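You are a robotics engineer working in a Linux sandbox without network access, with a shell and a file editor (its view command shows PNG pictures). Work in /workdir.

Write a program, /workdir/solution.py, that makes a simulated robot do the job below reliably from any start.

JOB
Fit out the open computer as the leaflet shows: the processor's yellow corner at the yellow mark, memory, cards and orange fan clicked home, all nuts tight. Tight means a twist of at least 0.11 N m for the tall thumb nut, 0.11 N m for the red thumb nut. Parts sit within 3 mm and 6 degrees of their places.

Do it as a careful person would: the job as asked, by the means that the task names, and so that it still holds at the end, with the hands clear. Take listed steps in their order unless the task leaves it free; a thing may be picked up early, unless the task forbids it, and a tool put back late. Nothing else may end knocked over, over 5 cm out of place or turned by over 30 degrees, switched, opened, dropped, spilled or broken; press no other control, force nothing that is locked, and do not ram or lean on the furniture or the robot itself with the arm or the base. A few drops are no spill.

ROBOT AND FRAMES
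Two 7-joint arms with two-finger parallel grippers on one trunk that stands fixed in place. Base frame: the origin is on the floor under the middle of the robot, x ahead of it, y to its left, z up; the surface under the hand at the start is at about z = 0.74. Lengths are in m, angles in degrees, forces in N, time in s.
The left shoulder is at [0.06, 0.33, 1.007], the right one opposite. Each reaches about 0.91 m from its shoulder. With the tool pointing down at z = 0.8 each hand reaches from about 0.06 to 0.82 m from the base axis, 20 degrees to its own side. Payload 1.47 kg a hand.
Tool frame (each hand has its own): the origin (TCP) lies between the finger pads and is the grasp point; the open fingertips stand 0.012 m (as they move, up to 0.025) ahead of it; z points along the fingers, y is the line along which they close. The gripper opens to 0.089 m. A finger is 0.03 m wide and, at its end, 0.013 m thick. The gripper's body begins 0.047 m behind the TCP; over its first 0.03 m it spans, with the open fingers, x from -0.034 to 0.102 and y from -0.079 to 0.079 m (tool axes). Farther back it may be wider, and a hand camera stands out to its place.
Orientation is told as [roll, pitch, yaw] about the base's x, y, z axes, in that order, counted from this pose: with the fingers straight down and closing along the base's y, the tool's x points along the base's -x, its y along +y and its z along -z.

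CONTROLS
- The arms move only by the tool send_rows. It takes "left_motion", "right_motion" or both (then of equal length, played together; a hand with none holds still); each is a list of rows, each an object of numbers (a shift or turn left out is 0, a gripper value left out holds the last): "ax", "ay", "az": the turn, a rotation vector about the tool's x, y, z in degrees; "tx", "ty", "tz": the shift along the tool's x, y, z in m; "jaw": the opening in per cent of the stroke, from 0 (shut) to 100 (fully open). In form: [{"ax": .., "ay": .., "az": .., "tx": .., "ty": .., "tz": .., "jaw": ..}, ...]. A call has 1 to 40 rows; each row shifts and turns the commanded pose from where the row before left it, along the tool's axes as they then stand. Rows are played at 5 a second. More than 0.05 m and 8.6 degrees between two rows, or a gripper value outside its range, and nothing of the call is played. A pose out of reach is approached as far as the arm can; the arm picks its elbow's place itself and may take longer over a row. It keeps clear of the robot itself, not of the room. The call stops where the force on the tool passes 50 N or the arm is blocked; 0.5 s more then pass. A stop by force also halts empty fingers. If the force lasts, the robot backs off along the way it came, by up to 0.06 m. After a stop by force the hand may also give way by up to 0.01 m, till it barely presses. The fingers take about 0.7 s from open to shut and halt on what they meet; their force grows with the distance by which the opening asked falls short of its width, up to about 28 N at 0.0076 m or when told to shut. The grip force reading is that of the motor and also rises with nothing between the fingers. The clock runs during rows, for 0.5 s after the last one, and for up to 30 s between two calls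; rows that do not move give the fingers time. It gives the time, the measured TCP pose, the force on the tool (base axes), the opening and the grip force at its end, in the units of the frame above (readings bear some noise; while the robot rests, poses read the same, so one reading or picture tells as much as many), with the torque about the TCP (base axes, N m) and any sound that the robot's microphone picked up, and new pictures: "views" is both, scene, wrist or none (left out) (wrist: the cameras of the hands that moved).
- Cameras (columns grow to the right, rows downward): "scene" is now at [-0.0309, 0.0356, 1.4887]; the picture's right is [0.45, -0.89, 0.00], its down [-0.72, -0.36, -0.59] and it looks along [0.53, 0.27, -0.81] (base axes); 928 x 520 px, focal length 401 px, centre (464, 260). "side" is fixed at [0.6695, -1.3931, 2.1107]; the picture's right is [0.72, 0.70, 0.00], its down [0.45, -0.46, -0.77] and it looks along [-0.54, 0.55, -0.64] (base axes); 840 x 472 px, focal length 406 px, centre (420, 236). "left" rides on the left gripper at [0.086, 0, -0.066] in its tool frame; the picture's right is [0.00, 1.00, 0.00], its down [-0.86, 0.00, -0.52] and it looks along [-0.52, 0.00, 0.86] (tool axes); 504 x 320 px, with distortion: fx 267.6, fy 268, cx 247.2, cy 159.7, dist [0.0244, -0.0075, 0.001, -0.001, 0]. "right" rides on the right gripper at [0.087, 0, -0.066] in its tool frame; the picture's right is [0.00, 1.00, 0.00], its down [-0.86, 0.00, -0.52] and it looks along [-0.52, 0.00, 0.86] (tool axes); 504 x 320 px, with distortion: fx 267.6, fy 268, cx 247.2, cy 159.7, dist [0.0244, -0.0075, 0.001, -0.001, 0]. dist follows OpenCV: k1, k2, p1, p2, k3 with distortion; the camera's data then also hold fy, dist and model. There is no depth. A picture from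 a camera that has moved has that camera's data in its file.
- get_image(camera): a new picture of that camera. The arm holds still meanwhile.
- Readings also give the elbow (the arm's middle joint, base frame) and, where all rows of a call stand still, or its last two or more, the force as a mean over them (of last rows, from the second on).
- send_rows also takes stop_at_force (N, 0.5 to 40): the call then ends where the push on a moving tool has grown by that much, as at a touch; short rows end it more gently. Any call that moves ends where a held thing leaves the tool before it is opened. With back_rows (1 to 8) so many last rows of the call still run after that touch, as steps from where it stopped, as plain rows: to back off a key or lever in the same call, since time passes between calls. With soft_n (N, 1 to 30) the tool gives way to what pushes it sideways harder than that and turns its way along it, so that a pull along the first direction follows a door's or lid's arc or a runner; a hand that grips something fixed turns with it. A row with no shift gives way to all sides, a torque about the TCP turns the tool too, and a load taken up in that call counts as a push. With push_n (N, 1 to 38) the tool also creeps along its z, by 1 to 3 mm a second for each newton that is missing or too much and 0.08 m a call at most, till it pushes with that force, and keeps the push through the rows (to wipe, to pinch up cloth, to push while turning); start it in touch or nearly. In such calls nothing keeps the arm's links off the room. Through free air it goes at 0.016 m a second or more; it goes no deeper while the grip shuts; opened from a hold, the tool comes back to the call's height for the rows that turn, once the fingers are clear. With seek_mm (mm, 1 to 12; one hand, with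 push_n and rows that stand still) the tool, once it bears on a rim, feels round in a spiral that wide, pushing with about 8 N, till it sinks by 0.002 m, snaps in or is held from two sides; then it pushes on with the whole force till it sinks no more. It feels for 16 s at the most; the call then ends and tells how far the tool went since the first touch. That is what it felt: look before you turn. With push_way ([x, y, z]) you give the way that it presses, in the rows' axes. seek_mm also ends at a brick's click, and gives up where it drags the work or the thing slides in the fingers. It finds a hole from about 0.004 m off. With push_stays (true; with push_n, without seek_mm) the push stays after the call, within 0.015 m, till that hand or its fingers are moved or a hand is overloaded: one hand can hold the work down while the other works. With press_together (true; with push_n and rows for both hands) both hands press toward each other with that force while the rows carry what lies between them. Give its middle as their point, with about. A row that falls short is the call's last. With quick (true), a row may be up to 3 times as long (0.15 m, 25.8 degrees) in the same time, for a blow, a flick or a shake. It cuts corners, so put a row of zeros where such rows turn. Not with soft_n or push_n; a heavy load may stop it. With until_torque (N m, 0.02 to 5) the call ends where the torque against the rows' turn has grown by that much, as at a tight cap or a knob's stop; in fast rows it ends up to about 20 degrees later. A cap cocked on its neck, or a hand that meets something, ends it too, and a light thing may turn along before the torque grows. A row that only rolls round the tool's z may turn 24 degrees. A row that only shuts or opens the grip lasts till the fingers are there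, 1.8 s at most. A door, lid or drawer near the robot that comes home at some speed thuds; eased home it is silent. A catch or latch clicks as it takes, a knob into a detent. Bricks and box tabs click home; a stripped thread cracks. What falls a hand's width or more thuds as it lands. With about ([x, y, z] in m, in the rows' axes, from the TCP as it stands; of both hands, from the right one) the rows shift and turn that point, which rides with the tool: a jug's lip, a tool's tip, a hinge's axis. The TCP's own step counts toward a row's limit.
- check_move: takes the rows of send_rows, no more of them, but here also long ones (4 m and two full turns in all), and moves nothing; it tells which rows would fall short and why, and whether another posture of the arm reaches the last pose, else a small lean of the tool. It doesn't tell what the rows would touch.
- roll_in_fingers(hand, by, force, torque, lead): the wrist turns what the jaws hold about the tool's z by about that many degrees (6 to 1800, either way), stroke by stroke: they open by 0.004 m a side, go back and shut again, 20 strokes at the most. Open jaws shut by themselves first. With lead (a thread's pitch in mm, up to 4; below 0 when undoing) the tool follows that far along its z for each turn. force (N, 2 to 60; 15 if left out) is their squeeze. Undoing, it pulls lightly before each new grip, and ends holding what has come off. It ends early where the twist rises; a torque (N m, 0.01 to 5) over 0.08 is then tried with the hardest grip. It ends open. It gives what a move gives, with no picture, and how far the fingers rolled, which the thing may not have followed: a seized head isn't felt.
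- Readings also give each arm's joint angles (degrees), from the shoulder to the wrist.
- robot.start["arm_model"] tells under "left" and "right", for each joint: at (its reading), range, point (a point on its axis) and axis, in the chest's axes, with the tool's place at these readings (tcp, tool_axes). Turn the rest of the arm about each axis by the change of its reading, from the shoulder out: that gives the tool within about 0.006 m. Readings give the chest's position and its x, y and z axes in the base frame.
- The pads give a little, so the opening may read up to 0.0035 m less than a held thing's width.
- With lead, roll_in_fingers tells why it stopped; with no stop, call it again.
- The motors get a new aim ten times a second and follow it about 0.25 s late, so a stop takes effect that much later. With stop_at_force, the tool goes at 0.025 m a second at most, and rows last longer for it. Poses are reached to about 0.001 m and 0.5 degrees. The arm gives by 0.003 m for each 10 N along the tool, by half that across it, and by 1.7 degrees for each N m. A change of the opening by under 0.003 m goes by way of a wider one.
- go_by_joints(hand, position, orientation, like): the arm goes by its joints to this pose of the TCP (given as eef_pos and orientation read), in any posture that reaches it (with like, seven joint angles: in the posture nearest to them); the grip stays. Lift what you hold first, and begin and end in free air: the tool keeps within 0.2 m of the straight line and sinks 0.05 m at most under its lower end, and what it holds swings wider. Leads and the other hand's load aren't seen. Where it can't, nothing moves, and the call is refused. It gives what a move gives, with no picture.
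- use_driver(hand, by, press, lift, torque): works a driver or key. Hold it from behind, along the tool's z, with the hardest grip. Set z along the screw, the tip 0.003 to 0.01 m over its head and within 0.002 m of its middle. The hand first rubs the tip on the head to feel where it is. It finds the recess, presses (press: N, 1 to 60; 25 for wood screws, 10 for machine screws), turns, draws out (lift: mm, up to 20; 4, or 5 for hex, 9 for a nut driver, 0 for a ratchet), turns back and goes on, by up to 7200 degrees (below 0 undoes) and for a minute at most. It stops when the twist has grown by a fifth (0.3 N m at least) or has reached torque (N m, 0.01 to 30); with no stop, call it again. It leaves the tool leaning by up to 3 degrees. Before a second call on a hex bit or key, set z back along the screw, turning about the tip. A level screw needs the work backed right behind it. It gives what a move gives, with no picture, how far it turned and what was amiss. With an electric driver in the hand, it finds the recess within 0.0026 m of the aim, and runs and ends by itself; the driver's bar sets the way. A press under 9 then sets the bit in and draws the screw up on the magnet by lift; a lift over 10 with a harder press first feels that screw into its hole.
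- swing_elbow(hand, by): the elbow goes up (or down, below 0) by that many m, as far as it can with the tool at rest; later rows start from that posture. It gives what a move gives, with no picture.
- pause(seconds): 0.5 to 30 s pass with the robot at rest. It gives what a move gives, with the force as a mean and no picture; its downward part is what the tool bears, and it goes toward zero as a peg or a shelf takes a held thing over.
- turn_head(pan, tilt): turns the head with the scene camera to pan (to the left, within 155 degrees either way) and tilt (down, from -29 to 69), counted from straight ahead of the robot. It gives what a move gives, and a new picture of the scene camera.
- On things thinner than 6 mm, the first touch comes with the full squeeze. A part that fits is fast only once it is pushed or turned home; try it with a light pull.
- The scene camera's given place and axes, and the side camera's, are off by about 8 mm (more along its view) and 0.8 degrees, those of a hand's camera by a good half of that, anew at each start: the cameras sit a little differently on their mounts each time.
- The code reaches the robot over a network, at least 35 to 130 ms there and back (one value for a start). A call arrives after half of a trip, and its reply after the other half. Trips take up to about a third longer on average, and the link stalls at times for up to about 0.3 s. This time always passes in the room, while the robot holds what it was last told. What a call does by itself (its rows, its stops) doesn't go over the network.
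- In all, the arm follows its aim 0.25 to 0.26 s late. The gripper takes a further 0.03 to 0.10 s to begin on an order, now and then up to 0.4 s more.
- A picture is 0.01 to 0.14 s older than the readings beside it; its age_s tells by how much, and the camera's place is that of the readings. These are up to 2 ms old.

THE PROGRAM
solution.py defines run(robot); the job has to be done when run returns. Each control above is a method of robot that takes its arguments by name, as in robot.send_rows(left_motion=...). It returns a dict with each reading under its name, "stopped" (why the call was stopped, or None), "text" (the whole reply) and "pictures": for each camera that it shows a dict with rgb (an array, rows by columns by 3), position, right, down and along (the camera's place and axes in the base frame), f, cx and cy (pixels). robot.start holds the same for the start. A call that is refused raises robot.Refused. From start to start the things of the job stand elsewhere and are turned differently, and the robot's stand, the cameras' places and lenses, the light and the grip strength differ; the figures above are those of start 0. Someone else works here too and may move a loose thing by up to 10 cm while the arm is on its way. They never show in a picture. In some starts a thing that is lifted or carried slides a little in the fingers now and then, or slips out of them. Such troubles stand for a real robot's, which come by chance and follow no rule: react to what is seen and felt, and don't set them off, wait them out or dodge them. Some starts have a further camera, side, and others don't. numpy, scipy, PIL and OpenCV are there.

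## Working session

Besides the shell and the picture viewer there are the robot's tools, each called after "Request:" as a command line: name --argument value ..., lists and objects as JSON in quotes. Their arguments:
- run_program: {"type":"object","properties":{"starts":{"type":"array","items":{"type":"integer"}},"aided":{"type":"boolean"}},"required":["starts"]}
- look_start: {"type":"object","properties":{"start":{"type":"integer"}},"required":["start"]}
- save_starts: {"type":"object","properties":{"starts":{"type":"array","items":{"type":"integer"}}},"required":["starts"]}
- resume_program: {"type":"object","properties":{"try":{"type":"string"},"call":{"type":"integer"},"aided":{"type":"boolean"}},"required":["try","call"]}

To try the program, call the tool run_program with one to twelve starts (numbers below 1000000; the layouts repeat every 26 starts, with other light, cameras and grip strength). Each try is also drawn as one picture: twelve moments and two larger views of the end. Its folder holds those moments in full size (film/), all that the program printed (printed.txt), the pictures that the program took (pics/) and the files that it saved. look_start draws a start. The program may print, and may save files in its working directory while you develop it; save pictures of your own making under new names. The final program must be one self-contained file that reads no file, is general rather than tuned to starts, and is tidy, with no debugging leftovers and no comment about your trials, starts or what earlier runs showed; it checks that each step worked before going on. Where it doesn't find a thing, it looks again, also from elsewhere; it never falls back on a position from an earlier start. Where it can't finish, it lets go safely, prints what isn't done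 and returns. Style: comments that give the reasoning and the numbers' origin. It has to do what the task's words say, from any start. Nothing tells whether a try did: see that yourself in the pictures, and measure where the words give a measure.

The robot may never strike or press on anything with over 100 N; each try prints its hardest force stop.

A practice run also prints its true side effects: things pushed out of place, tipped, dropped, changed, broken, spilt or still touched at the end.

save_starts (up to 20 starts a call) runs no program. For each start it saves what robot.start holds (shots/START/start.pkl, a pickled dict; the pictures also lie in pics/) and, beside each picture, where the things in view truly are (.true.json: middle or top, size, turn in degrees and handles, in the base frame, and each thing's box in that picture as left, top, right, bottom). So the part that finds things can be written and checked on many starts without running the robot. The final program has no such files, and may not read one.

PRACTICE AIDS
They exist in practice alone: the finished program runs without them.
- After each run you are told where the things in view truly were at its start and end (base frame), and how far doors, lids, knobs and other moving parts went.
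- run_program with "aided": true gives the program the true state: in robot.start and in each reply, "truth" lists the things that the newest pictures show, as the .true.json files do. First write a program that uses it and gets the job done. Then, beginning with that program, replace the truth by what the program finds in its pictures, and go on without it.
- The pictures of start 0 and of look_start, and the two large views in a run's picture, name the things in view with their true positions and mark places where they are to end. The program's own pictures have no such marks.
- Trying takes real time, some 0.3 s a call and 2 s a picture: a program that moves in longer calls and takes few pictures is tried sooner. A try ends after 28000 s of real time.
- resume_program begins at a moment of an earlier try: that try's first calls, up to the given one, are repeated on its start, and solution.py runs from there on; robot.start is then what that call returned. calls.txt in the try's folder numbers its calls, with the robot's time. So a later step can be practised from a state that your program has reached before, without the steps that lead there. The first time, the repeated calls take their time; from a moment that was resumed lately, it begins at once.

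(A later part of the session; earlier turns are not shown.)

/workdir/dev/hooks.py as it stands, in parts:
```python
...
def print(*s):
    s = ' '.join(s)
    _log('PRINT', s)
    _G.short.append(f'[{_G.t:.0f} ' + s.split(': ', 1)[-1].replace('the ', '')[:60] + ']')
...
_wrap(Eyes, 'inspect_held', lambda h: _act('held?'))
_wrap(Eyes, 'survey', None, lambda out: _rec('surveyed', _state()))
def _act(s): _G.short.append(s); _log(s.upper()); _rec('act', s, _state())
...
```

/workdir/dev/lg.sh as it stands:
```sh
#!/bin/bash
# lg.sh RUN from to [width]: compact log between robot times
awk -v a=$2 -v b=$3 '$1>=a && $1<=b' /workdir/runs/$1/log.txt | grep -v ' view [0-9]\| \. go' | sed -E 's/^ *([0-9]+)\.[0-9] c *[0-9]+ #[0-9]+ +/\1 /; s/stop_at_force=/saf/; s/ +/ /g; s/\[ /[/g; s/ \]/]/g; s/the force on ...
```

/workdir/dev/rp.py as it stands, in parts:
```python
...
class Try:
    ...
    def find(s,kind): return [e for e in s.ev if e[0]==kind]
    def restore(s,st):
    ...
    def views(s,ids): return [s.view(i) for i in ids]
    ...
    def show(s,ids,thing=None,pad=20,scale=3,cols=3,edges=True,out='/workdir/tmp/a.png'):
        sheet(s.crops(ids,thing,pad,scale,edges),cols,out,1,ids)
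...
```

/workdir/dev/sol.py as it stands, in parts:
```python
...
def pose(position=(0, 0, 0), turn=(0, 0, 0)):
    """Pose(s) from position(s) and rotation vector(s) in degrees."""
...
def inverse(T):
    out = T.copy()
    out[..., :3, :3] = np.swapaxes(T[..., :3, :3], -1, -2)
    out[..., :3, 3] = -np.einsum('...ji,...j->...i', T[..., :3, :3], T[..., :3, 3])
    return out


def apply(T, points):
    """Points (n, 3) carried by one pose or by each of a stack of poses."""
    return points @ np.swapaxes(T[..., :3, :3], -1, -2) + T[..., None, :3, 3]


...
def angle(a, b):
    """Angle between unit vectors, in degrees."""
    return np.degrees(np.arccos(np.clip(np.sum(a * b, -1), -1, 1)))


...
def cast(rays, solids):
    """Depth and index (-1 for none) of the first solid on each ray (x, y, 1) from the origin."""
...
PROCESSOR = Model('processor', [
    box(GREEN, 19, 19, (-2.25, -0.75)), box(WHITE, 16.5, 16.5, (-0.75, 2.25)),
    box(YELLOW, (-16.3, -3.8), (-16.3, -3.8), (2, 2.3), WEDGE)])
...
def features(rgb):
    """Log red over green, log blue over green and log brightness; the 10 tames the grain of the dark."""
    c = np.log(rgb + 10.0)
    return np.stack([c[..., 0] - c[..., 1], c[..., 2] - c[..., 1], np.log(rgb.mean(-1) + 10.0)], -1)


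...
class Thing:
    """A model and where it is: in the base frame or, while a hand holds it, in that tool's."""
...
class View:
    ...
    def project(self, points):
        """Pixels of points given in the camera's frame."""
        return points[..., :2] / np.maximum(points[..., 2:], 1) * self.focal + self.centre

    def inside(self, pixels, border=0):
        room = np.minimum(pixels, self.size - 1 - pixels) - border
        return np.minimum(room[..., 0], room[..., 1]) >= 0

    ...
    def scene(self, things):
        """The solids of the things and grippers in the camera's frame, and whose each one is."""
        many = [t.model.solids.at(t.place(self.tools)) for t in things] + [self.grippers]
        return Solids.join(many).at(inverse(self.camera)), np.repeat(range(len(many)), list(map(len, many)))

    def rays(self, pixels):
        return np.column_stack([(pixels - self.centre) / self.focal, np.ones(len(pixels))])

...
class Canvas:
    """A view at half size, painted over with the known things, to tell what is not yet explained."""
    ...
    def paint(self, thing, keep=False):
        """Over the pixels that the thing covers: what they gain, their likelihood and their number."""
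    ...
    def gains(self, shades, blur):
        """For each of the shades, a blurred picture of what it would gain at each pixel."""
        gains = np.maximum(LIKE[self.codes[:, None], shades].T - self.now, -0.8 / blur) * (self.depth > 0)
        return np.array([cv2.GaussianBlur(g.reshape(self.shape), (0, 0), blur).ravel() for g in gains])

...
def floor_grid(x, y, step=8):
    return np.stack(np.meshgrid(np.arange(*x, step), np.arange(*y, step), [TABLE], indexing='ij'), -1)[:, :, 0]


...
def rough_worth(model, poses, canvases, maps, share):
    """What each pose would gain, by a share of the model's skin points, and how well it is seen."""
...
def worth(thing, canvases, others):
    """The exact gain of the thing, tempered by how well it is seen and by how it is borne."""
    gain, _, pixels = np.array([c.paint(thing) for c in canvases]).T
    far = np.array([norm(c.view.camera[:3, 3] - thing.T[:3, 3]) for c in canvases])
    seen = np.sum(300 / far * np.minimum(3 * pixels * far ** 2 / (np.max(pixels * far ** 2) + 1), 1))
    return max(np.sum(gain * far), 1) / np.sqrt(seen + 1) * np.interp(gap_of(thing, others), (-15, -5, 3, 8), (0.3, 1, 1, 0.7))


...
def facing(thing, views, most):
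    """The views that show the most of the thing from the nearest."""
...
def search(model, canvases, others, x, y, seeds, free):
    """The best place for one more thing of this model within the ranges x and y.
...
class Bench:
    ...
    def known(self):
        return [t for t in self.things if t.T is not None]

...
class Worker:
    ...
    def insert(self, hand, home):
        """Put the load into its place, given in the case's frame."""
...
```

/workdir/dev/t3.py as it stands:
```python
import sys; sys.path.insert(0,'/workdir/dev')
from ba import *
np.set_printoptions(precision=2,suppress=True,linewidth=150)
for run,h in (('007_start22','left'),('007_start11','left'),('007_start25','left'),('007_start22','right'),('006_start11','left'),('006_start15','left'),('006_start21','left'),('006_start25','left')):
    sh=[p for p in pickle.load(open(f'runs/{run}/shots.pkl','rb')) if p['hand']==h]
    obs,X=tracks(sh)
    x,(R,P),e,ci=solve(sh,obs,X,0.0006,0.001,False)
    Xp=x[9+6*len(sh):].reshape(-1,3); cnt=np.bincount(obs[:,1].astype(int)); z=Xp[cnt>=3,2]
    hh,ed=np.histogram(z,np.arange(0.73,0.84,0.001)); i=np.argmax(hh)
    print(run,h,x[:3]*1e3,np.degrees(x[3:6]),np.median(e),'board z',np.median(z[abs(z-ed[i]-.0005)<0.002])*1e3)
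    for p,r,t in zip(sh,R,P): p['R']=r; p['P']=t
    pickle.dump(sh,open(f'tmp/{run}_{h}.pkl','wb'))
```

```bash
cd /workdir && cat src/50_arms.py; cat dev/rp.py; cat tmp/t3.py
```

```text
# ----------------------------------------------------------------------- arms
DOWN = np.diag([-1.0, 1, -1, 1])  # the tool at roll, pitch and yaw 0
STROKE = 89.0
MOUNT = pose((86.4, 0, -65.7), -31.14 * Y) @ spin(Z, 90)  # where the robot takes a hand's camera to be


class Mishap(Exception):
    """A step went otherwise than planned; the work loop looks again and plans anew."""


class Refusal(Mishap):
    """The robot would not take an order, and nothing moved."""


def tool_pose(position, angles):
    return pose(position, Rotation.from_euler('xyz', angles, degrees=True).as_rotvec(degrees=True)) @ DOWN


def camera_pose(picture):
    along = unit(np.array(picture['along']))
    return frame(along, unit(np.cross(along, picture['right'])), 1000 * np.array(picture['position']))


def gripper(width):
    return Solids.join([fingers(min(width, STROKE)), palm(width), CAMERA])


def limb(start, end, radius):
    way = unit(end - start)
    across = unit(np.cross(way, np.eye(3)[np.abs(way).argmin()]))
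    return rod(ANY, radius, 0, 0, (-radius, norm(end - start) + radius)).at(frame(way, across, start))


class Arm:
    """The kinematics of one arm, from the robot's own model of it."""

    def __init__(self, start, name):
        model = start['arm_model'][name]
        chest = frame(*np.array(start['chest axes'])[[2, 1]], 1000 * np.array(start['chest position']))
        self.at, self.limits = np.array(model['at']), np.array(model['range']).T
        self.points = apply(chest, 1000 * np.array(model['point']))
        self.axes = unit(np.array(model['axis']) @ chest[:3, :3].T)
        self.first = chest @ frame(*np.array(model['tool_axes'])[[2, 1]], 1000 * np.array(model['tcp']))
        self.shoulder, elbow, wrist = self.points[[1, 3, 5]]
        self.roll_sign = np.sign(self.axes[6] @ self.first[:3, 2])
        forearm = self.axes[4] * np.sign(self.axes[4] @ (wrist - elbow))
        # Upper arm, forearm and wrist, each by the index of the last joint that moves it.
        self.limbs = {2: limb(self.shoulder, elbow, 60), 3: limb(wrist - 340 * forearm, wrist, 48),
                      5: limb(wrist, self.first[:3, 3] - 247 * self.first[:3, 2], 45)}

    def links(self, joints):
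        """How each of the seven links is displaced at these joint angles."""
        steps = pose(self.points) @ pose(turn=(joints - self.at)[..., None] * self.axes) @ pose(-self.points)
        return np.stack(list(itertools.accumulate(np.moveaxis(steps, -3, 0), np.matmul)), -3)

    def tool(self, joints):
        return self.links(joints)[..., 6, :, :] @ self.first

    def solids(self, joints):
        links = self.links(joints)
        return Solids.join([solid.at(links[k]) for k, solid in self.limbs.items()])

    def excess(self, tools):
        """How far the poses are out of reach, and the way from the shoulder to their wrists.

        The wrist lies 247 mm behind the TCP and 76 mm off the tool's axis.  The straight arm
        is 649 mm long; 643 leaves the elbow bent by some 15 degrees.
        """
        wrist = tools[..., :3, 3] - 247 * tools[..., :3, 2] - self.shoulder
        along = np.sum(wrist * tools[..., :3, 2], -1)
        return np.hypot(along, norm(np.cross(wrist, tools[..., :3, 2])) - 76) - 643, wrist

    def within_reach(self, tools):
        excess, wrist = self.excess(tools)
        return shifted(tools, -1.1 * np.maximum(excess, 0)[..., None] * unit(wrist * (1, 1, 0)))

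    def postures(self, tools):
        """For each pose, joint angles with three places of the elbow, and their strain (inf: none).

        Five joints set the TCP and the tool's axis (damped least squares); the last one rolls it.
        """
        excess, wrist = self.excess(tools)
        joints = np.tile([[-0.8 * swivel, 17, swivel, 92, 0, 69, 0] for swivel in (0, 25, -25)], (len(tools), 1, 1))
        joints[..., 0] += np.degrees(np.arctan2(wrist[:, 1:2], wrist[:, :1])) * np.sign(self.axes[0, 2])
        goal, free = tools[:, None], np.array([1, 1, 0, 1, 1, 1, 0])[:, None]
        for _ in range(18):
            links = self.links(joints)
            now = links[..., 6:, :, :] @ self.first
            axes = np.einsum('...kij,kj->...ki', links[..., :3, :3], self.axes)
            points = np.einsum('...kij,kj->...ki', links[..., :3, :3], self.points) + links[..., :3, 3]
            J = free * np.concatenate([np.cross(axes, now[..., :3, 3] - points), np.cross(axes, 250 * now[..., :3, 2])], -1)
            miss = goal - now[..., 0, :, :]
            miss = np.concatenate([miss[..., :3, 3], 250 * miss[..., :3, 2]], -1)
            step = np.degrees(np.linalg.solve(J @ np.swapaxes(J, -1, -2) + 100 * np.eye(7), J @ miss[..., None])[..., 0])
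            joints += step / np.maximum(np.abs(step).max(-1, keepdims=True) / 30, 1)
        roll = inverse(self.tool(joints)) @ goal
        joints[..., 6] = self.roll_sign * np.degrees(np.arctan2(roll[..., 1, 0], roll[..., 0, 0]))
        # Rows need some room in every joint, and a wrist that is neither straight nor folded up.
        valid = ((norm(miss) < 3) & (excess[:, None] < 1)
                 & (np.abs(joints - self.limits.mean(0)) < np.ptp(self.limits, axis=0) / 2 - 12).all(-1))
        strain = (np.abs(joints[..., 2]) / 100 + np.interp(joints[..., 5], (-20, 5, 30, 115, 140), (9, 2, 0, 0, 9))
                  + np.interp(np.abs(joints[..., 4]), (70, 140), (0, 2)) + np.interp(excess, (-33, -8, 0), (0, 0.7, 1.5))[:, None])
        return joints, np.where(valid & (strain < 9), strain, np.inf)

    def course(self, *tools):
        """As postures, for the first of several stacks of poses that rows have to pass through."""
        joints, strain = (a.reshape(len(tools), -1, *a.shape[1:]) for a in self.postures(np.vstack(tools)))
        return joints[0], np.where(np.ptp(joints, axis=0).max(-1) < 100, strain.mean(0), np.inf)


class Hand:
    """One arm with its gripper and camera.  `readings` is shared by both hands."""

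    def __init__(self, robot, name, readings):
        self.robot, self.name, self.readings = robot, name, readings
        self.arm = Arm(robot.start, name)
        self.aim = self.tool  # the commanded pose, from which rows count
        self.meant = self.aim  # the pose last asked for, which may be out of reach
        self.mount, self.gain = MOUNT.copy(), np.ones(3)
        self.load = self.grip = None

    @property
    def tool(self):
        return tool_pose(1000 * np.array(self.readings[self.name + '_eef_pos']), self.readings[self.name + '_orientation'])

    @property
    def joints(self):
        return np.array(self.readings[self.name + '_joint angles'])

    @property
    def width(self):
        return float(np.clip(1000 * self.readings[self.name + '_width'], 0, STROKE))

    def body(self):
        """The gripper and its load, in the tool's frame."""
        return Solids.join([gripper(self.width)] + ([self.load.model.solids.at(self.load.T)] if self.load else []))

    def heard(self, words):
        return words in self.readings['text']

    def hold(self, thing, grip, T):
        self.load, self.grip = thing, grip
        thing.hand, thing.T, thing.seat, thing.fast, thing.views = self, T, None, False, []

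    def let_go(self):
        thing, self.load = self.load, None
        thing.hand, thing.T, thing.sure = None, self.tool @ thing.T, False
        return thing

    def call(self, control, aim=None, **arguments):
        """Give an order that moves this hand, by plan to `aim`; returns whether it was stopped."""
        try:
            self.readings.update(getattr(self.robot, control)(**arguments))
        except self.robot.Refused as reason:
            raise Refusal(f'the robot refused: {reason}') from reason
        stopped = bool(self.readings['stopped'])
        self.aim = self.tool if stopped or aim is None else aim
        if self.load and (self.heard('left the tool') or self.width < self.grip['width'] * 0.4):
            thing = self.let_go()
            thing.lose()
            raise Mishap(f'the {thing.model.name} slipped out of the fingers')
        return stopped

    def send(self, rows, aim=None, **more):
        return self.call('send_rows', aim, **{self.name + '_motion': rows}, **more)

    def go(self, goal, joints, halvings=3):
        """Go by the joints.  With a load the robot refuses some long swings that it takes in halves."""
        angles = Rotation.from_matrix((goal @ DOWN)[:3, :3]).as_euler('xyz', degrees=True)
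        try:
            stopped = self.call('go_by_joints', goal, hand=self.name, position=(goal[:3, 3] / 1000).tolist(),
                                orientation=angles.tolist(), like=joints.tolist())
        except Refusal:
            if not halvings or np.abs(joints - self.joints).max() < 20:
                raise
            middle = (self.joints + joints) / 2
            self.go(self.arm.tool(middle), middle, halvings - 1)
            return self.go(goal, joints, halvings - 1)
        if stopped:
            raise Mishap('the arm was stopped on its way')

    def follow(self, path, **more):
        """Play rows through these poses; where the tool may give way, its aim is where it ends."""
        steps = inverse(np.vstack([self.aim[None], path[:-1]])) @ path
        rows = [dict(zip(('tx', 'ty', 'tz', 'ax', 'ay', 'az'), row))
                for row in np.hstack([steps[:, :3, 3] / 1000, turn_of(steps)]).tolist()]
        return self.send(rows, None if 'push_n' in more else path[-1], **more)

    def slide(self, goal, touch=None, step=10):
        """Go straight to the goal in rows of `step` mm; returns whether a push of `touch` N stopped it.

        Where the line is out of reach, even at its start, the tool keeps as near to it as it can.
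        """
        start = self.meant if np.allclose(self.arm.within_reach(self.meant), self.aim, atol=0.01) else self.aim
        way, self.meant = difference(goal, start), goal
        count = min(int(max(norm(way[:3]) / step, norm(way[3:]) / 6)) + 1, 40)
        path = self.arm.within_reach(nudged(start, np.outer(np.arange(1, count + 1) / count, way)))
        return self.follow(path, **({'stop_at_force': touch} if touch else {}))

    def jaw(self, width):
        self.send([{'jaw': float(min(100 * width / STROKE, 100))}], self.aim)

    def pushing(self, force, way=-Z):
        """The arguments for a call that keeps up this force in this direction (base axes)."""
        return dict(push_n=force, push_way=(way @ self.aim[:3, :3]).tolist())

    def picture(self):
        return self.robot.get_image(camera=self.name)['pictures'][self.name]
"""offline replay of recorded tries"""
import sys; sys.path.insert(0,'/workdir/dev')
from fake import *
import glob
def events(run):
    d=f'/workdir/runs/{run}'; out=[]
    for name in sorted(glob.glob(d+'/rec*.pkl'),key=lambda n:(len(n),n)):
        f=open(name,'rb')
        while True:
            try: out.append(pickle.load(f))
            except (EOFError,pickle.UnpicklingError): break
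    return out
class Try:
    def __init__(s,run):
        s.ev=events(run); s.raw={e[1]:e[2] for e in s.ev if e[0]=='view'}
        s.r=Fake(); s.w=Worker(s.r); s.b=s.w.bench; s.eyes=s.w.eyes; s.H=s.r.hands={h.name:h for h in s.b.hands}; s.cache={}
    def find(s,kind): return [e for e in s.ev if e[0]==kind]
    def restore(s,st):
        b=s.b; b.things=[]
        for n,T,h,seat,sure,last in st['things']:
            m=MODELS[n] if n!='table' else Model('table',[box(CLOTH,st['x'],st['y'],(TABLE-25,TABLE))],1,loose=False)
            t=Thing(m,T); t.seat,t.sure,t.last=seat,sure,last; t.hand=h and s.H[h]; b.things.append(t)
        b.case,b.rack,b.leaflet=(next(t for t in b.things if t.model is m) for m in (CASE,RACK,LEAFLET))
        b.x=None; b.things.pop(0); b.set_table(np.array([st['x'],st['y']]))
        b.left.readings.update(st['readings'])
        for n,h in s.H.items():
            h.mount[:]=st['mounts'][n]; h.gain[:]=st['gains'][n]; h.aim,h.grip,h.nominal=st['hands'][n]; h.mount[:]=MOUNT@inverse(h.nominal)@h.mount; h.load=next((t for t in b.things if t.hand is h),None)
            s.r.cmd[n]=h.aim; s.r.q[n]=h.joints; s.r.w[n]=h.width
        s.cache={}
        for t,ids in zip(b.things,st.get('tviews',[])): t.views=s.views(ids)
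        return s
    def view(s,i):
        if i not in s.cache:
            d=s.raw[i]; v=View.__new__(View); v.hand=s.H[d['hand']]; v.tools={s.H[k]:T.copy() for k,T in d['tools'].items()}; v.grippers=Solids(*d['grippers']); v.tools[v.hand]=v.tools[v.hand]@v.hand.nominal@inverse(MOUNT)
            v.mount,v.gain,v.focal,v.centre=v.hand.mount,v.hand.gain,d['focal'],d['centre']; v.rgb=cv2.imdecode(d['png'],1); v.size=np.array(v.rgb.shape[1::-1]); v.truth=d['truth']; v.shift=np.zeros(3); v.id=i; s.cache[i]=v
        return s.cache[i]
    def views(s,ids): return [s.view(i) for i in ids]
    def of(s,m): return [t for t in s.b.things if t.model is m]
    def show(s,ids,thing=None,pad=20,scale=3,cols=3,edges=True,out='/workdir/tmp/a.png'):
        sheet(s.crops(ids,thing,pad,scale,edges),cols,out,1,ids)
    def crops(s,ids,thing=None,pad=20,scale=3,edges=True):
        return [overlay(v,s.b.known,scale=scale,crop=thing and crop_of(v,thing,pad),edges=edges) for v in s.views(ids)]
def why(t,thing,home=None):
    """which test rejects the grips"""
    b=t.b; plan=Plan(b,thing.model,dict(STEPS)[thing.model] if home is None else home); g=plan.grips
    tools=thing.T@g['T']; tilt=angle(tools[:,:3,2],-Z)
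    print(thing.model.name,'at',thing.T[:3,3],'grips',len(g),'finite onward',np.isfinite(plan.onward).sum(1),'finite inserts',np.isfinite(plan.inserts).sum(1),'min',plan.inserts.min(1))
    ok=np.flatnonzero(tilt<65); ex=np.array([np.maximum(h.arm.excess(tools)[0],h.arm.excess(shifted(tools,35*Z))[0]) for h in b.hands])
    others=[('room%d'%i,b.room[i:i+1]) for i in range(len(b.room))]+[(o.model.name,o.model.solids.at(o.T)) for o in b.known if o is not thing and not o.hand]
    rows=[]
    for k in ok:
        gs=[(gaps(tools[k:k+1],g['width'][k],s)[0],n) for n,s in others]; rows.append((tilt[k],ex[:,k],min(gs),plan.onward[:,k],g['width'][k]))
    for r in sorted(rows,key=lambda r:r[0]+max(r[1].min(),0)+10*max(-r[2][0],0))[:8]: print('  tilt %.0f'%r[0],'excess',r[1].round(),'gap %.1f'%r[2][0],r[2][1],'onward',r[3].round(1),'w',r[4])
    return plan
import sys; sys.path.insert(0,'/workdir/dev')
from rp import *
def variant(h,side):
    return Model('processor',[box(GREEN,19,19,(-2.25,-0.75))]+([box(WHITE,h,h,(-0.75,2.25))] if side==WHITE else [box(side,h,h,(-0.75,2.15)),box(WHITE,h,h,(2.15,2.25))])+[box(YELLOW,(-h+.2,-h+13.2),(-h+.2,-h+13.2),(2,2.3),WEDGE)])
M=[variant(16.5,WHITE),variant(16.1,WHITE),variant(16.1,GREEN)]
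home=STEPS[0][1]
for st in sys.argv[1:]:
    t=Try('027_start'+st)
    for e in t.find('locate_seated'):
        if len(e[2])<3 or e[-1]['things'][e[1]][0]!='processor': continue
        t.restore(e[-1]); b=t.b; th=b.things[e[1]]; V=t.views(e[2])
        fit([b.case], V, b.known, [DRIFT], (8, 5, 3, 2), shaky=True); T=b.case.T@home
        tr=[l for l in V[0].truth if l['name']=='processor'][0]; row=f"{st} tilt {tr['tilt']} {(inverse(b.case.T)@np.append(np.array(tr['centre'])*1e3,1)-home[:,3])[:3].round(0)}"
        for m in M:
            th.model=m; s=best_fit(th,V,b.known,[(T,PLUMB/4,1)],(8,6,4,3,2)); row+=f' | {s:.2f} {(inverse(b.case.T)@th.T-home)[:3,3].round(1)}'
        print(row,flush=True)
```

```bash
cd /workdir && cat dev/ls.sh; dev/ls.sh 370 0 400 200 027 | head -50; cat src/25_colours.py | head -60; sed -n 1,95p src/30_views.py
```

```text
#!/bin/bash
# ls.sh START t0 t1 [width] [run]: terse log
/workdir/dev/lg.sh ${5:-022}_start$1 $2 $3 400 | grep -av "locate case\|RECOVER\| identify \| INSPECT\| held \[" | sed -E 's/ moved \[[^]]*\] \[[^]]*\]//; s/ dt[0-9.]+//; s/STOP stopped in row ([0-9]+) \((left|right) hand\):?/row\1/; s/the (left|right) tool went since the first touch/went/; s/^([0-9]+) \. se /\1 /; s/ \[0\. 0\. 0\.\]//; s/([0-9])\.[0-9]?([] ])/\1\2/g; s/-0([] ])/0\1/g' | cut -c1-${4:-150}
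21 search leaflet like 0.89 met 0.33 gap 0 at [688 324 740] yaw 3 tilt 0
72 search case like 1.34 met 0.30 gap 0 err [2 3 0] yaw -91/-90 tilt 0/0 BAD
103 search leaflet like 1.31 met 0.41 gap 0 at [692 332 740] yaw 1 tilt 0
103 search rack like -0.31 met 0.16 gap 0 at [504 522 740] yaw -175 tilt 0
103 search peg board like 1.84 met 0.70 gap 0 at [666 -10 740] yaw -91 tilt 0
103 search power supply like 1.02 met 0.75 gap 0 err [0 0 0] yaw -123/57 tilt 0/0
103 search graphics card like 1.64 met 0.68 gap 1 err [0 0 0] yaw -84/-85 tilt 0/0
103 search disk drive like 0.90 met 0.63 gap 2 err [0 0 0] yaw 95/-85 tilt 0/0
103 search disk drive like 0.83 met 0.71 gap 2 err [0 0 0] yaw -85/-85 tilt 0/0
103 search disk drive like 0.81 met 0.68 gap 2 err [0 0 0] yaw -85/-85 tilt 0/0
103 search heat sink like 1.15 met 0.70 gap 0 err [-1 0 0] yaw -0/0 tilt 0/0
103 search case fan like 1.21 met 0.65 gap 0 err [0 -1 0] yaw -79/-81 tilt 90/0
103 search case fan like 1.27 met 0.62 gap 0 err [0 0 0] yaw 90/-90 tilt 0/0
103 search orange fan like 1.29 met 0.49 gap 0 err [0 -1 0] yaw 79/-101 tilt 0/0
103 search network card like 1.04 met 0.56 gap 0 at [477 532 784] yaw -84 tilt 2
103 search memory stick like 1.75 met 0.69 gap 1 at [402 512 768] yaw 5 tilt 0
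103 search memory stick like 1.83 met 0.64 gap 1 at [444 516 768] yaw 6 tilt 0
103 search clamp bar like 12.36 met 0.85 gap 0 err [0 0 0] yaw -6/84 tilt 0/0
103 search processor like 0.86 met 0.08 gap 0 err [-99 -43 -15] yaw 142/148 tilt 0/41 BAD
103 search tall thumb nut like 1.99 met 0.81 gap 0 err [0 0 0] yaw 142/93 tilt 0/0
103 search tall thumb nut like 1.95 met 0.86 gap 0 err [0 -1 0] yaw 62/36 tilt 0/0
103 search red thumb nut like 1.80 met 0.83 gap 0 err [0 0 0] yaw -101/-53 tilt 0/0
103 search red thumb nut like 1.83 met 0.83 gap 0 err [0 0 0] yaw 20/179 tilt 0/0
103 search orange fan like 1.30 met 0.52 gap 0 err [0 -1 0] yaw 169/-101 tilt 0/0
103 search orange fan like -2.29 met 0.00 gap 0 err [368 484 0] yaw -177/-101 tilt 0/0 BAD
103 search processor like 0.89 met 0.08 gap 0 err [-99 -43 -15] yaw 142/148 tilt 0/41 BAD
103 search processor like 1.00 met 0.06 gap -1 err [314 573 1] yaw 72/148 tilt 90/41 BAD
103 search processor like 0.69 met 0.19 gap -1 err [-250 -40 -15] yaw -91/148 tilt 0/41 BAD
103 search processor like 0.00 met 0.00 gap -4 err [-23 422 -15] yaw 0/148 tilt 0/41 BAD
103 search processor like 1.09 met 0.22 gap 0 err [-9 518 17] yaw 34/148 tilt 120/41 BAD
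103 search processor like 0.35 met 0.04 gap -1 err [309 670 6] yaw -89/148 tilt 90/41 BAD
103 search rack like 1.74 met 0.27 gap -9 at [528 525 740] yaw -175 tilt 0
156 search processor like 0.49 met 0.17 gap -1 err [-251 -41 -15] yaw -90/148 tilt 0/41 BAD
156 search processor like 0.58 met 0.14 gap 0 err [-99 -41 -15] yaw 159/148 tilt 0/41 BAD
156 search processor like 1.16 met 0.04 gap -1 err [312 570 1] yaw 81/148 tilt 90/41 BAD
156 search processor like 0.57 met 0.12 gap 0 err [-99 -41 -15] yaw 159/148 tilt 0/41 BAD
156 search processor like 1.17 met 0.05 gap 27 err [303 310 37] yaw 103/148 tilt 87/41 BAD
156 search processor like 1.08 met 0.12 gap 0 err [-12 507 28] yaw -115/148 tilt 121/41 BAD
156 search processor like 0.17 met 0.13 gap 2 err [310 672 5] yaw 91/148 tilt 90/41 BAD
156 search processor like 0.61 met 0.09 gap 0 err [-99 -41 -13] yaw 157/148 tilt 5/41 BAD
156 search processor like 1.15 met 0.08 gap 6 err [-20 511 30] yaw -3/148 tilt 121/41 BAD
156 search processor like 0.81 met 0.04 gap 16 err [302 601 25] yaw 115/148 tilt 59/41 BAD
156 ===== processor
256 search processor like 0.81 met 0.12 gap 0 err [45 -46 -15] yaw -29/148 tilt 0/41 BAD
256 search processor like 0.81 met 0.12 gap 0 err [46 -43 -15] yaw -31/148 tilt 0/41 BAD
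256 search processor like 0.81 met 0.00 gap -4 err [314 529 1] yaw 64/148 tilt 90/41 BAD
256 search processor like 0.79 met 0.11 gap 0 err [46 -44 -13] yaw -69/148 tilt 6/41 BAD
256 search processor like 0.53 met 0.10 gap 4 err [198 323 16] yaw 39/148 tilt 88/41 BAD
256 search processor like 0.79 met 0.00 gap -4 err [308 522 1] yaw 61/148 tilt 78/41 BAD
256 search processor like 0.23 met 0.09 gap -2 err [308 668 0] yaw 178/148 tilt 103/41 BAD
# -------------------------------------------------------------------- colours
PALETTE = [
    (CLOTH, 0.90, (-0.18, 0.11, 4.84), (0.02, 0.02, 0.24)),
    (CLOTH, 0.10, (-0.18, 0.05, 4.00), (0.04, 0.05, 0.45)),
    (CLOTH + SIDE, 1.00, (-0.18, 0.11, 4.83), (0.02, 0.02, 0.23)),
    (GREEN, 0.41, (-0.70, -0.47, 4.11), (0.12, 0.08, 0.28)),
    (GREEN, 0.35, (-0.98, -0.70, 4.15), (0.08, 0.08, 0.21)),
    (GREEN, 0.24, (-0.38, -0.26, 4.41), (0.17, 0.11, 0.29)),
    (GREEN + SIDE, 0.74, (-0.49, -0.57, 3.59), (0.26, 0.23, 0.33)),
    (GREEN + SIDE, 0.26, (-0.08, -0.08, 4.57), (0.07, 0.06, 0.27)),
    (BLUE, 0.49, (-0.69, 0.59, 4.48), (0.13, 0.04, 0.25)),
    (BLUE, 0.28, (-0.45, 0.49, 4.58), (0.11, 0.08, 0.31)),
    (BLUE, 0.23, (-0.68, 0.84, 3.67), (0.18, 0.14, 0.30)),
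    (BLUE + SIDE, 0.61, (0.04, 0.24, 3.24), (0.17, 0.22, 0.46)),
    (BLUE + SIDE, 0.39, (-0.53, 0.66, 3.74), (0.28, 0.17, 0.43)),
    (RED, 1.00, (1.21, -0.21, 4.29), (0.15, 0.06, 0.19)),
    (RED + SIDE, 1.00, (1.25, -0.23, 3.78), (0.26, 0.16, 0.36)),
    (YELLOW, 0.69, (0.13, -1.51, 4.88), (0.02, 0.26, 0.17)),
    (YELLOW, 0.31, (0.10, -0.82, 5.03), (0.04, 0.20, 0.18)),
    (YELLOW + SIDE, 0.52, (0.21, -0.93, 3.57), (0.12, 0.45, 0.37)),
    (YELLOW + SIDE, 0.48, (0.13, -1.30, 4.69), (0.04, 0.40, 0.34)),
    (ORANGE, 0.43, (0.96, -0.67, 4.31), (0.14, 0.16, 0.32)),
    (ORANGE, 0.39, (0.68, -0.35, 4.84), (0.07, 0.12, 0.23)),
    (ORANGE, 0.19, (1.32, -0.18, 3.28), (0.39, 0.19, 0.36)),
    (ORANGE + SIDE, 0.44, (0.94, -0.68, 4.35), (0.13, 0.15, 0.30)),
    (ORANGE + SIDE, 0.38, (0.68, -0.35, 4.83), (0.07, 0.11, 0.22)),
    (ORANGE + SIDE, 0.18, (1.28, -0.23, 3.31), (0.37, 0.22, 0.37)),
    (WOOD, 0.25, (0.22, -0.44, 4.66), (0.03, 0.07, 0.19)),
    (WOOD, 0.20, (0.28, -0.61, 4.33), (0.04, 0.08, 0.24)),
    (WOOD, 0.35, (0.36, -0.60, 4.00), (0.06, 0.11, 0.26)),
    (WOOD, 0.20, (0.44, -0.56, 3.50), (0.08, 0.16, 0.34)),
    (WOOD + SIDE, 0.51, (0.44, -0.52, 3.41), (0.11, 0.21, 0.40)),
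    (WOOD + SIDE, 0.36, (0.23, -0.48, 4.29), (0.05, 0.11, 0.31)),
    (WOOD + SIDE, 0.13, (0.02, -0.08, 4.28), (0.08, 0.11, 0.31)),
    (BLACK, 0.54, (0.05, -0.08, 3.75), (0.05, 0.05, 0.37)),
    (BLACK, 0.46, (-0.01, 0.00, 4.38), (0.04, 0.04, 0.27)),
    (BLACK + SIDE, 1.00, (-0.01, -0.03, 3.10), (0.09, 0.09, 0.51)),
    (DARK, 0.66, (-0.03, 0.02, 4.55), (0.03, 0.03, 0.30)),
    (DARK, 0.15, (-0.02, -0.02, 4.95), (0.03, 0.04, 0.20)),
    (DARK, 0.19, (0.00, -0.06, 3.93), (0.05, 0.05, 0.27)),
    (DARK + SIDE, 0.72, (-0.10, 0.04, 3.61), (0.06, 0.05, 0.47)),
    (DARK + SIDE, 0.28, (0.10, -0.17, 3.81), (0.07, 0.10, 0.45)),
    (METAL, 0.72, (-0.02, -0.05, 4.85), (0.03, 0.04, 0.32)),
    (METAL, 0.28, (0.05, -0.19, 3.75), (0.05, 0.08, 0.45)),
    (METAL + SIDE, 0.45, (-0.06, -0.02, 4.45), (0.06, 0.08, 0.32)),
    (METAL + SIDE, 0.30, (-0.03, -0.19, 4.05), (0.08, 0.10, 0.35)),
    (METAL + SIDE, 0.25, (0.24, -0.32, 3.85), (0.25, 0.16, 0.29)),
    (WHITE, 0.80, (-0.01, -0.06, 5.07), (0.03, 0.03, 0.21)),
    (WHITE, 0.20, (0.03, -0.17, 4.33), (0.04, 0.07, 0.33)),
    (WHITE + SIDE, 0.80, (0.00, -0.05, 4.78), (0.03, 0.04, 0.34)),
    (WHITE + SIDE, 0.20, (0.05, -0.13, 4.08), (0.08, 0.11, 0.36)),
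    (TEAL, 0.73, (-1.16, -0.01, 3.99), (0.17, 0.03, 0.20)),
    (TEAL, 0.27, (-0.47, -0.07, 4.09), (0.27, 0.05, 0.30)),
    (TEAL + SIDE, 0.73, (-1.15, -0.01, 4.00), (0.17, 0.03, 0.20)),
    (TEAL + SIDE, 0.27, (-0.47, -0.07, 4.09), (0.27, 0.05, 0.30)),
    (GOLD, 0.48, (0.19, -1.26, 4.57), (0.03, 0.14, 0.17)),
    (GOLD, 0.30, (0.25, -1.64, 4.50), (0.03, 0.14, 0.18)),
    (GOLD, 0.22, (0.01, -0.66, 4.54), (0.14, 0.13, 0.38)),
    (GOLD + SIDE, 0.72, (0.16, -1.21, 3.99), (0.09, 0.24, 0.23)),
    (GOLD + SIDE, 0.28, (0.01, -0.52, 4.20), (0.06, 0.25, 0.23)),
# --------------------------------------------------------------------- seeing

class Thing:
    """A model and where it is: in the base frame or, while a hand holds it, in that tool's."""

    def __init__(self, model, T=None):
        self.model, self.T, self.hand = model, T, None
        self.seat = None  # its pose in the case's frame, once it is built in
        self.last = None  # where it was before it was lost
        self.sure = False  # whether its pose is good enough to grip it by
        self.fast = False  # whether it has clicked home or has caught its thread
        self.views = []  # the close views by which it was last measured
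        self.failed = []  # hands and grips that came to nothing

    def lose(self):
        self.last, self.T, self.seat, self.sure, self.views = self.T, None, None, False, []

    def place(self, tools):
        return self.T if self.hand is None else tools[self.hand] @ self.T


def solids_of(things):
    """The solids of those things that lie in a known place."""
    return Solids.join([t.model.solids.at(t.T) for t in things if t.T is not None and t.hand is None])


class View:
    """One picture of a hand camera, freed of distortion, with both tools as they then stood."""

    def __init__(self, picture, hand, tools, grippers, mount):
        self.hand, self.tools, self.grippers, self.mount = hand, tools, grippers, mount
        self.focal = np.array([picture['f'], picture['fy']])
        self.centre = np.array([picture['cx'], picture['cy']])
        K = np.diag([*self.focal, 1.0])
        K[:2, 2] = self.centre
        self.size = np.array(picture['rgb'].shape[1::-1])
        maps = cv2.initUndistortRectifyMap(K, np.array(picture['dist']), None, K, tuple(self.size), cv2.CV_32FC1)
        self.rgb = cv2.remap(np.ascontiguousarray(picture['rgb']), *maps, cv2.INTER_CUBIC,
                             borderMode=cv2.BORDER_REPLICATE)
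        self.gain = np.ones(3)
        self.shift = np.zeros(3)  # what fits have added to the tool's position as it was read

    @property
    def camera(self):
        return self.tools[self.hand] @ self.mount

    def project(self, points):
        """Pixels of points given in the camera's frame."""
        return points[..., :2] / np.maximum(points[..., 2:], 1) * self.focal + self.centre

    def inside(self, pixels, border=0):
        room = np.minimum(pixels, self.size - 1 - pixels) - border
        return np.minimum(room[..., 0], room[..., 1]) >= 0

    def may_show(self, middle, radius):
        """Whether a ball in the camera's frame reaches into the picture."""
        slack = radius * self.focal[0] / np.maximum(middle[..., 2:], 1)
        return (middle[..., 2] > 20) & self.inside(self.project(middle), -slack)

    def scene(self, things):
        """The solids of the things and grippers in the camera's frame, and whose each one is."""
        many = [t.model.solids.at(t.place(self.tools)) for t in things] + [self.grippers]
        return Solids.join(many).at(inverse(self.camera)), np.repeat(range(len(many)), list(map(len, many)))

    def rays(self, pixels):
        return np.column_stack([(pixels - self.centre) / self.focal, np.ones(len(pixels))])

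    def render(self, pixels, solids):
        """Depth, index and shade of the solid at each pixel."""
        rays, back = self.rays(pixels), inverse(solids.T)
        depth, hit = cast(rays, solids)
        p = (np.einsum('nij,nj->ni', back[hit, :3, :3], rays * depth[:, None]) + back[hit, :3, 3]) / solids.half[hit]
        normal = p * ((np.abs(p) > 0.999) | ((solids.kind[hit] == ROD) & (np.abs(p[:, 2]) < 0.999))[:, None] * (X + Y > 0))
        up = np.einsum('ni,ni->n', normal, (back[:, :3, :3] @ self.camera[2, :3])[hit])
        return depth, hit, np.where(hit < 0, ANY, solids.paint[hit] + (up < 0.55))

    def grid(self, step):
        """Every step-th pixel: its place and its colour as the camera gave it."""
        pixels = np.stack(np.meshgrid(*(np.arange(0, n, step) for n in self.size)), -1)
        return pixels.reshape(-1, 2), self.rgb[::step, ::step].reshape(-1, 3).astype(float)


def balance(views):
    """Gains that give the table its standard colour: it is the commonest blue-grey ahead of the robot."""
    found = [CLOTH_COLOUR[None]]
    for view in views:
        pixels, colours = view.grid(4)
        rays = view.rays(pixels) @ view.camera[:3, :3].T
        spots = view.camera[:3, 3] + rays * (TABLE - view.camera[2, 3]) / np.minimum(rays[:, 2:], -1e-3)
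        f = features(colours)
        found.append(colours[(np.abs(spots[:, :2] - (600, 330)) < (200, 430)).all(1)
                             & (np.abs(f - (-0.18, 0.08, 4.7)) < (0.15, 0.14, 0.9)).all(1)])
    found = np.vstack(found)
    tint = features(found)[:, :2]
    return CLOTH_COLOUR / np.median(found[norm(tint - np.median(tint, 0)) < 0.04], 0)
```

```bash
cd /workdir && sed -n 60,90p src/25_colours.py; cat > tmp/t4.py <<'E'
import sys; sys.path.insert(0,'/workdir/dev')
from rp import *
t=Try('027_start370'); e=t.find('identify'); print([(len(x), len(x[1]) if hasattr(x[1],'__len__') else x[1]) for x in e][:8])
s=t.find('surveyed')[0]; t.restore(s[-1]); b=t.b
ids=[i for i in t.raw if i<60]
tr=[l for i in ids for l in t.raw[i]['truth'] if l['name']=='processor'][0]; print(tr)
p=Thing(PROCESSOR,pose(np.array(tr['centre'])*1e3))
V=facing(p,t.views(ids),9); print([v.id for v in V])
t.show([v.id for v in V],p,pad=35,scale=3,cols=3,edges=False)
E
python3 tmp/t4.py
```

```text
    (GOLD + SIDE, 0.28, (0.01, -0.52, 4.20), (0.06, 0.25, 0.23)),
]
CLOTH_COLOUR = np.array([100, 122, 138.0])  # pictures are balanced so that the table has this colour


def features(rgb):
    """Log red over green, log blue over green and log brightness; the 10 tames the grain of the dark."""
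    c = np.log(rgb + 10.0)
    return np.stack([c[..., 0] - c[..., 1], c[..., 2] - c[..., 1], np.log(rgb.mean(-1) + 10.0)], -1)


def likelihoods():
    """For each of 64 ** 3 colours and each shade: log of how much likelier it is there than anywhere."""
    levels = np.arange(64, dtype=np.float32) * 4 + 1.5
    f = features(np.stack(np.meshgrid(levels, levels, levels, indexing='ij'), -1).reshape(-1, 3))
    density = np.full((SHADES, len(f)), 1e-4, np.float32)
    for shade, share, mean, spread in PALETTE:
        density[shade] += share / np.prod(spread) * (1 + norm((f - mean) / spread) ** 2 / 8) ** -5.5
    density[:CLOTH] = density[CLOTH:PRINT].mean(0)
    density[PRINT:] = density[GREEN:PRINT].max(0) / 1.5  # the leaflet and the room have every colour
    return np.log(0.98 * density / density[ANY] + 0.02).T.astype(np.float16, order='C')


LIKE = likelihoods()
# Only its small yellow corner tells the processor from a label or a glint, so yellow counts fivefold.
STRESS = np.where(np.arange(SHADES) // 2 == YELLOW // 2, 5, 1).astype(np.float32)


def colour_codes(rgb):
    c = np.clip(rgb, 0, 255).astype(np.int32) >> 2
    return c[..., 0] << 12 | c[..., 1] << 6 | c[..., 2]
[(5, 1), (5, 1), (5, 23), (5, 1), (5, 23), (5, 23), (5, 23), (5, 23)]
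{'name': 'processor', 'centre': [0.562, -0.141, 0.758], 'size': [0.038, 0.038, 0.005], 'yaw': 148.0, 'tilt': 41, 'foot_top_z': [0.74, 0.777]}
[46, 4, 31, 52, 23, 22, 55, 34, 7]
```

View /workdir/tmp/a.png

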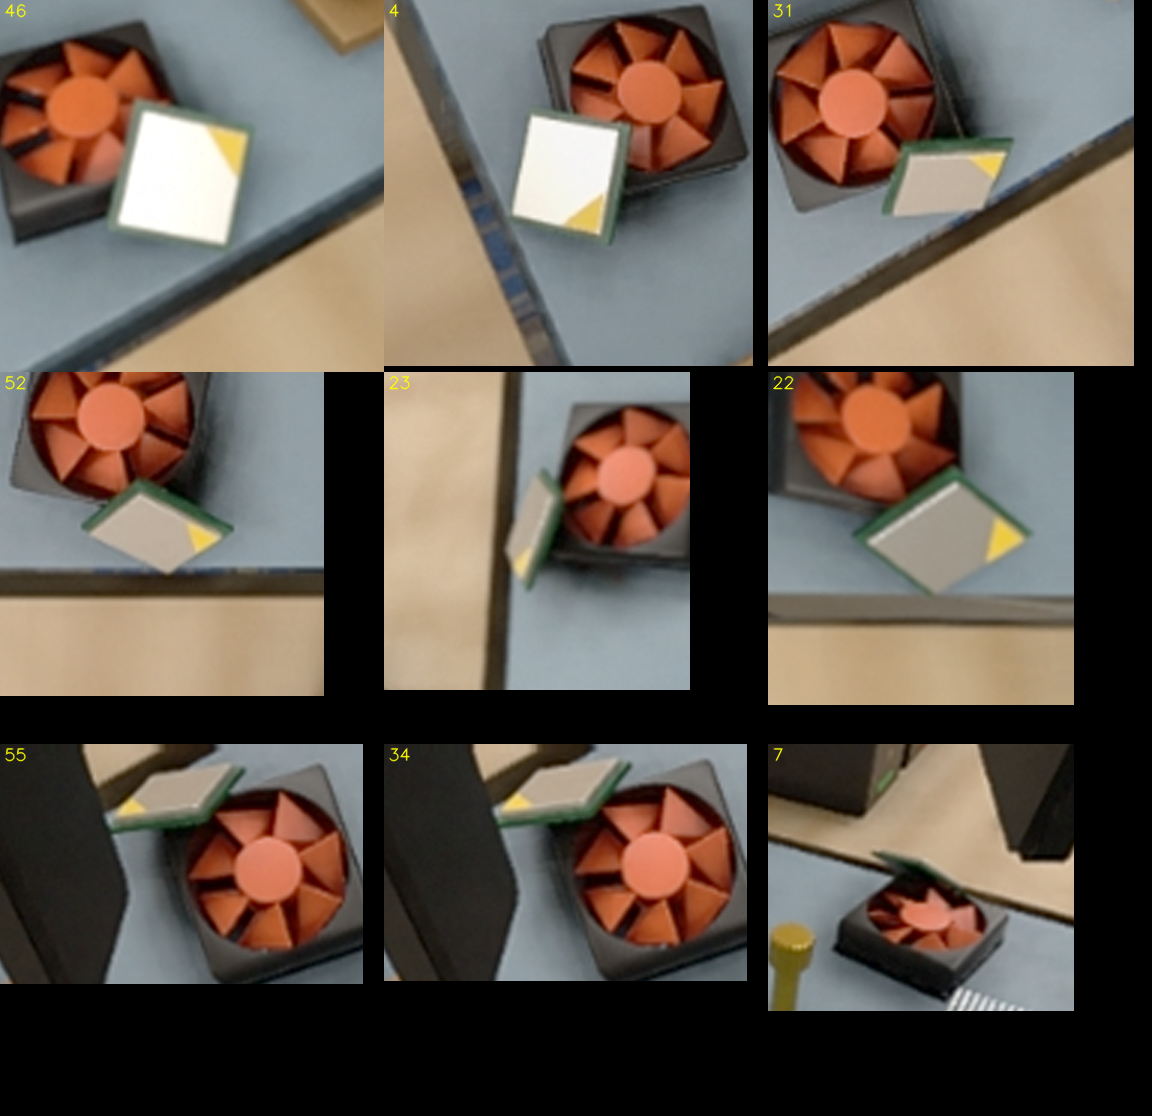

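```bash
cd /workdir && cat > tmp/t4.py <<'E'
import sys; sys.path.insert(0,'/workdir/dev')
from rp import *
import time
t=Try('027_start370'); ev=t.find('identify')
e=ev[4]; print(e[1],e[2],e[3])
t.restore(e[-1]); b=t.b
V=t.views(e[2]) if isinstance(e[2],list) else None
C=[Canvas(v,b.known) for v in V]
for k in range(3):
    f,like,met=search(PROCESSOR,C,b.known,(540,590),(-165,-120),[],1)
    maps=[c.gains(PROCESSOR.shades,1.7) for c in C]
    print(f.T[:3,3].round(),angle(f.T[:3,2],Z).round(),'like',like,'met',met,'worth',worth(f,C,b.known),'rough',np.divide(*rough_worth(PROCESSOR,f.T[None],C,maps,0.3)), [np.round(c.paint(f)) for c in C if c.paint(f)[2]])
for k in range(3):
    f,like,met=search(PROCESSOR,C,b.known,b.x+(-30,30),(b.y[0]-30,0),[],1)
    print(f.T[:3,3].round(),angle(f.T[:3,2],Z).round(),'like',like,'met',met,'worth',worth(f,C,b.known),'rough',np.divide(*rough_worth(PROCESSOR,f.T[None],C,maps,0.3)))
print(b.x,b.y)
E
python3 tmp/t4.py 2>&1 | cut -c1-400
```

```text
[0, 1, 2, 3, 4, 5, 6, 7, 8, 9, 10, 11, 12, 13, 14, 15, 16, 17, 18, 19, 20, 21, 22] [0, 1, 2, 3, 4, 5, 6, 7, 8, 9, 10, 11, 12, 13, 14, 15, 16, 17, 22, 23, 24, 25, 26, 27, 28, 29] None
[ 561. -141.  758.] 41.0 like 2.1347125473536033 met 0.5811965811965812 worth 347292.067250855 rough [18.37] [array([8., 8., 5.]), array([679., 441., 359.]), array([ 9., 20., 41.]), array([35., 37., 36.]), array([5., 1., 6.]), array([ 3.,  4., 17.]), array([-18., -10.,  19.]), array([823., 590., 356.]), array([244., 206., 109.]), array([908., 625., 276.]), array([113.,  82.,  54.]), array([47., 45
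[ 561. -141.  758.] 41.0 like 2.131601504680822 met 0.594017094017094 worth 347210.19761763216 rough [18.35] [array([8., 8., 5.]), array([679., 441., 359.]), array([ 9., 20., 41.]), array([35., 37., 36.]), array([5., 1., 6.]), array([ 3.,  4., 17.]), array([-18., -10.,  19.]), array([822., 589., 357.]), array([244., 206., 109.]), array([908., 625., 276.]), array([113.,  82.,  54.]), array([46., 44
[ 561. -141.  758.] 41.0 like 2.122216112683224 met 0.5844155844155844 worth 345106.82320236316 rough [18.34] [array([8., 8., 5.]), array([679., 441., 359.]), array([ 9., 20., 41.]), array([35., 37., 36.]), array([5., 1., 6.]), array([ 3.,  4., 17.]), array([-18., -10.,  19.]), array([823., 590., 356.]), array([241., 204., 108.]), array([908., 625., 276.]), array([98., 81., 55.]), array([47., 45.,
[ 461. -186.  742.] 0.0 like 0.7915300839768682 met 0.04918032786885246 worth 170466.76485777443 rough [15.9]
[ 610. -189.  742.] 0.0 like 0.7553725578129165 met 0.14885496183206107 worth 161103.0273138142 rough [16.79]
[ 609. -189.  742.] 0.0 like 0.7540163376512969 met 0.13432835820895522 worth 161619.07311606812 rough [16.55]
[290. 890.] [-162.  758.]
```

```bash
cd /workdir && cat > tmp/t5.py <<'E'
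import sys; sys.path.insert(0,'/workdir/dev')
from rp import *
allf=[]
for st in (364,365,368,369,370,371,372,374,376,379,380,385):
    t=Try(f'027_start{st}'); s=t.find('surveyed')[0]; t.restore(s[-1]); b=t.b
    F=[]
    for v in t.views(range(26)):
        P=floor_grid((b.x[0]+30,b.x[0]+280),(b.y[0]-38,b.y[0]-20),4).reshape(-1,3); p=apply(inverse(v.camera),P); px=v.project(p); ok=v.inside(px,3)&(p[:,2]>50)
        ok[ok]=cast(v.rays(px[ok]),v.scene(b.known[1:])[0])[0]>p[ok,2]
        px=px[ok].round().astype(int); F.append(features(v.rgb[px[:,1],px[:,0]]*v.gain))
    F=np.vstack(F); allf.append(F); print(st,b.y.round(),len(F),np.percentile(F,[10,50,90],axis=0).T.round(2).tolist())
E
python3 tmp/t5.py 2>&1 | cut -c1-200
```

```text
364 [-58. 862.] 1626 [[0.1, 0.13, 0.15], [-0.29, -0.21, -0.14], [5.0, 5.16, 5.29]]
365 [-106.  806.] 1457 [[0.08, 0.11, 0.15], [-0.31, -0.21, -0.13], [4.91, 5.16, 5.27]]
368 [-162.  758.] 1237 [[0.1, 0.13, 0.16], [-0.34, -0.25, -0.21], [4.67, 4.99, 5.15]]
369 [-114.  806.] 1034 [[0.11, 0.13, 0.15], [-0.26, -0.22, -0.18], [4.95, 5.14, 5.25]]
370 [-162.  758.] 1457 [[0.07, 0.11, 0.14], [-0.25, -0.2, -0.11], [4.97, 5.19, 5.3]]
371 [-162.  758.] 1140 [[0.09, 0.11, 0.14], [-0.28, -0.22, -0.17], [4.82, 5.03, 5.13]]
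372 [-162.  758.] 749 [[0.11, 0.13, 0.16], [-0.3, -0.24, -0.2], [4.99, 5.14, 5.22]]
374 [-114.  806.] 1483 [[0.1, 0.12, 0.15], [-0.24, -0.2, -0.15], [5.13, 5.22, 5.29]]
376 [-106.  806.] 1274 [[0.09, 0.11, 0.13], [-0.25, -0.21, -0.16], [5.01, 5.11, 5.18]]
379 [-162.  758.] 1338 [[0.1, 0.13, 0.16], [-0.31, -0.23, -0.15], [4.84, 5.11, 5.22]]
380 [-106.  814.] 1424 [[0.1, 0.12, 0.14], [-0.27, -0.22, -0.17], [5.09, 5.17, 5.24]]
385 [-162.  758.] 1181 [[0.07, 0.11, 0.15], [-0.29, -0.2, -0.11], [4.96, 5.19, 5.28]]
```

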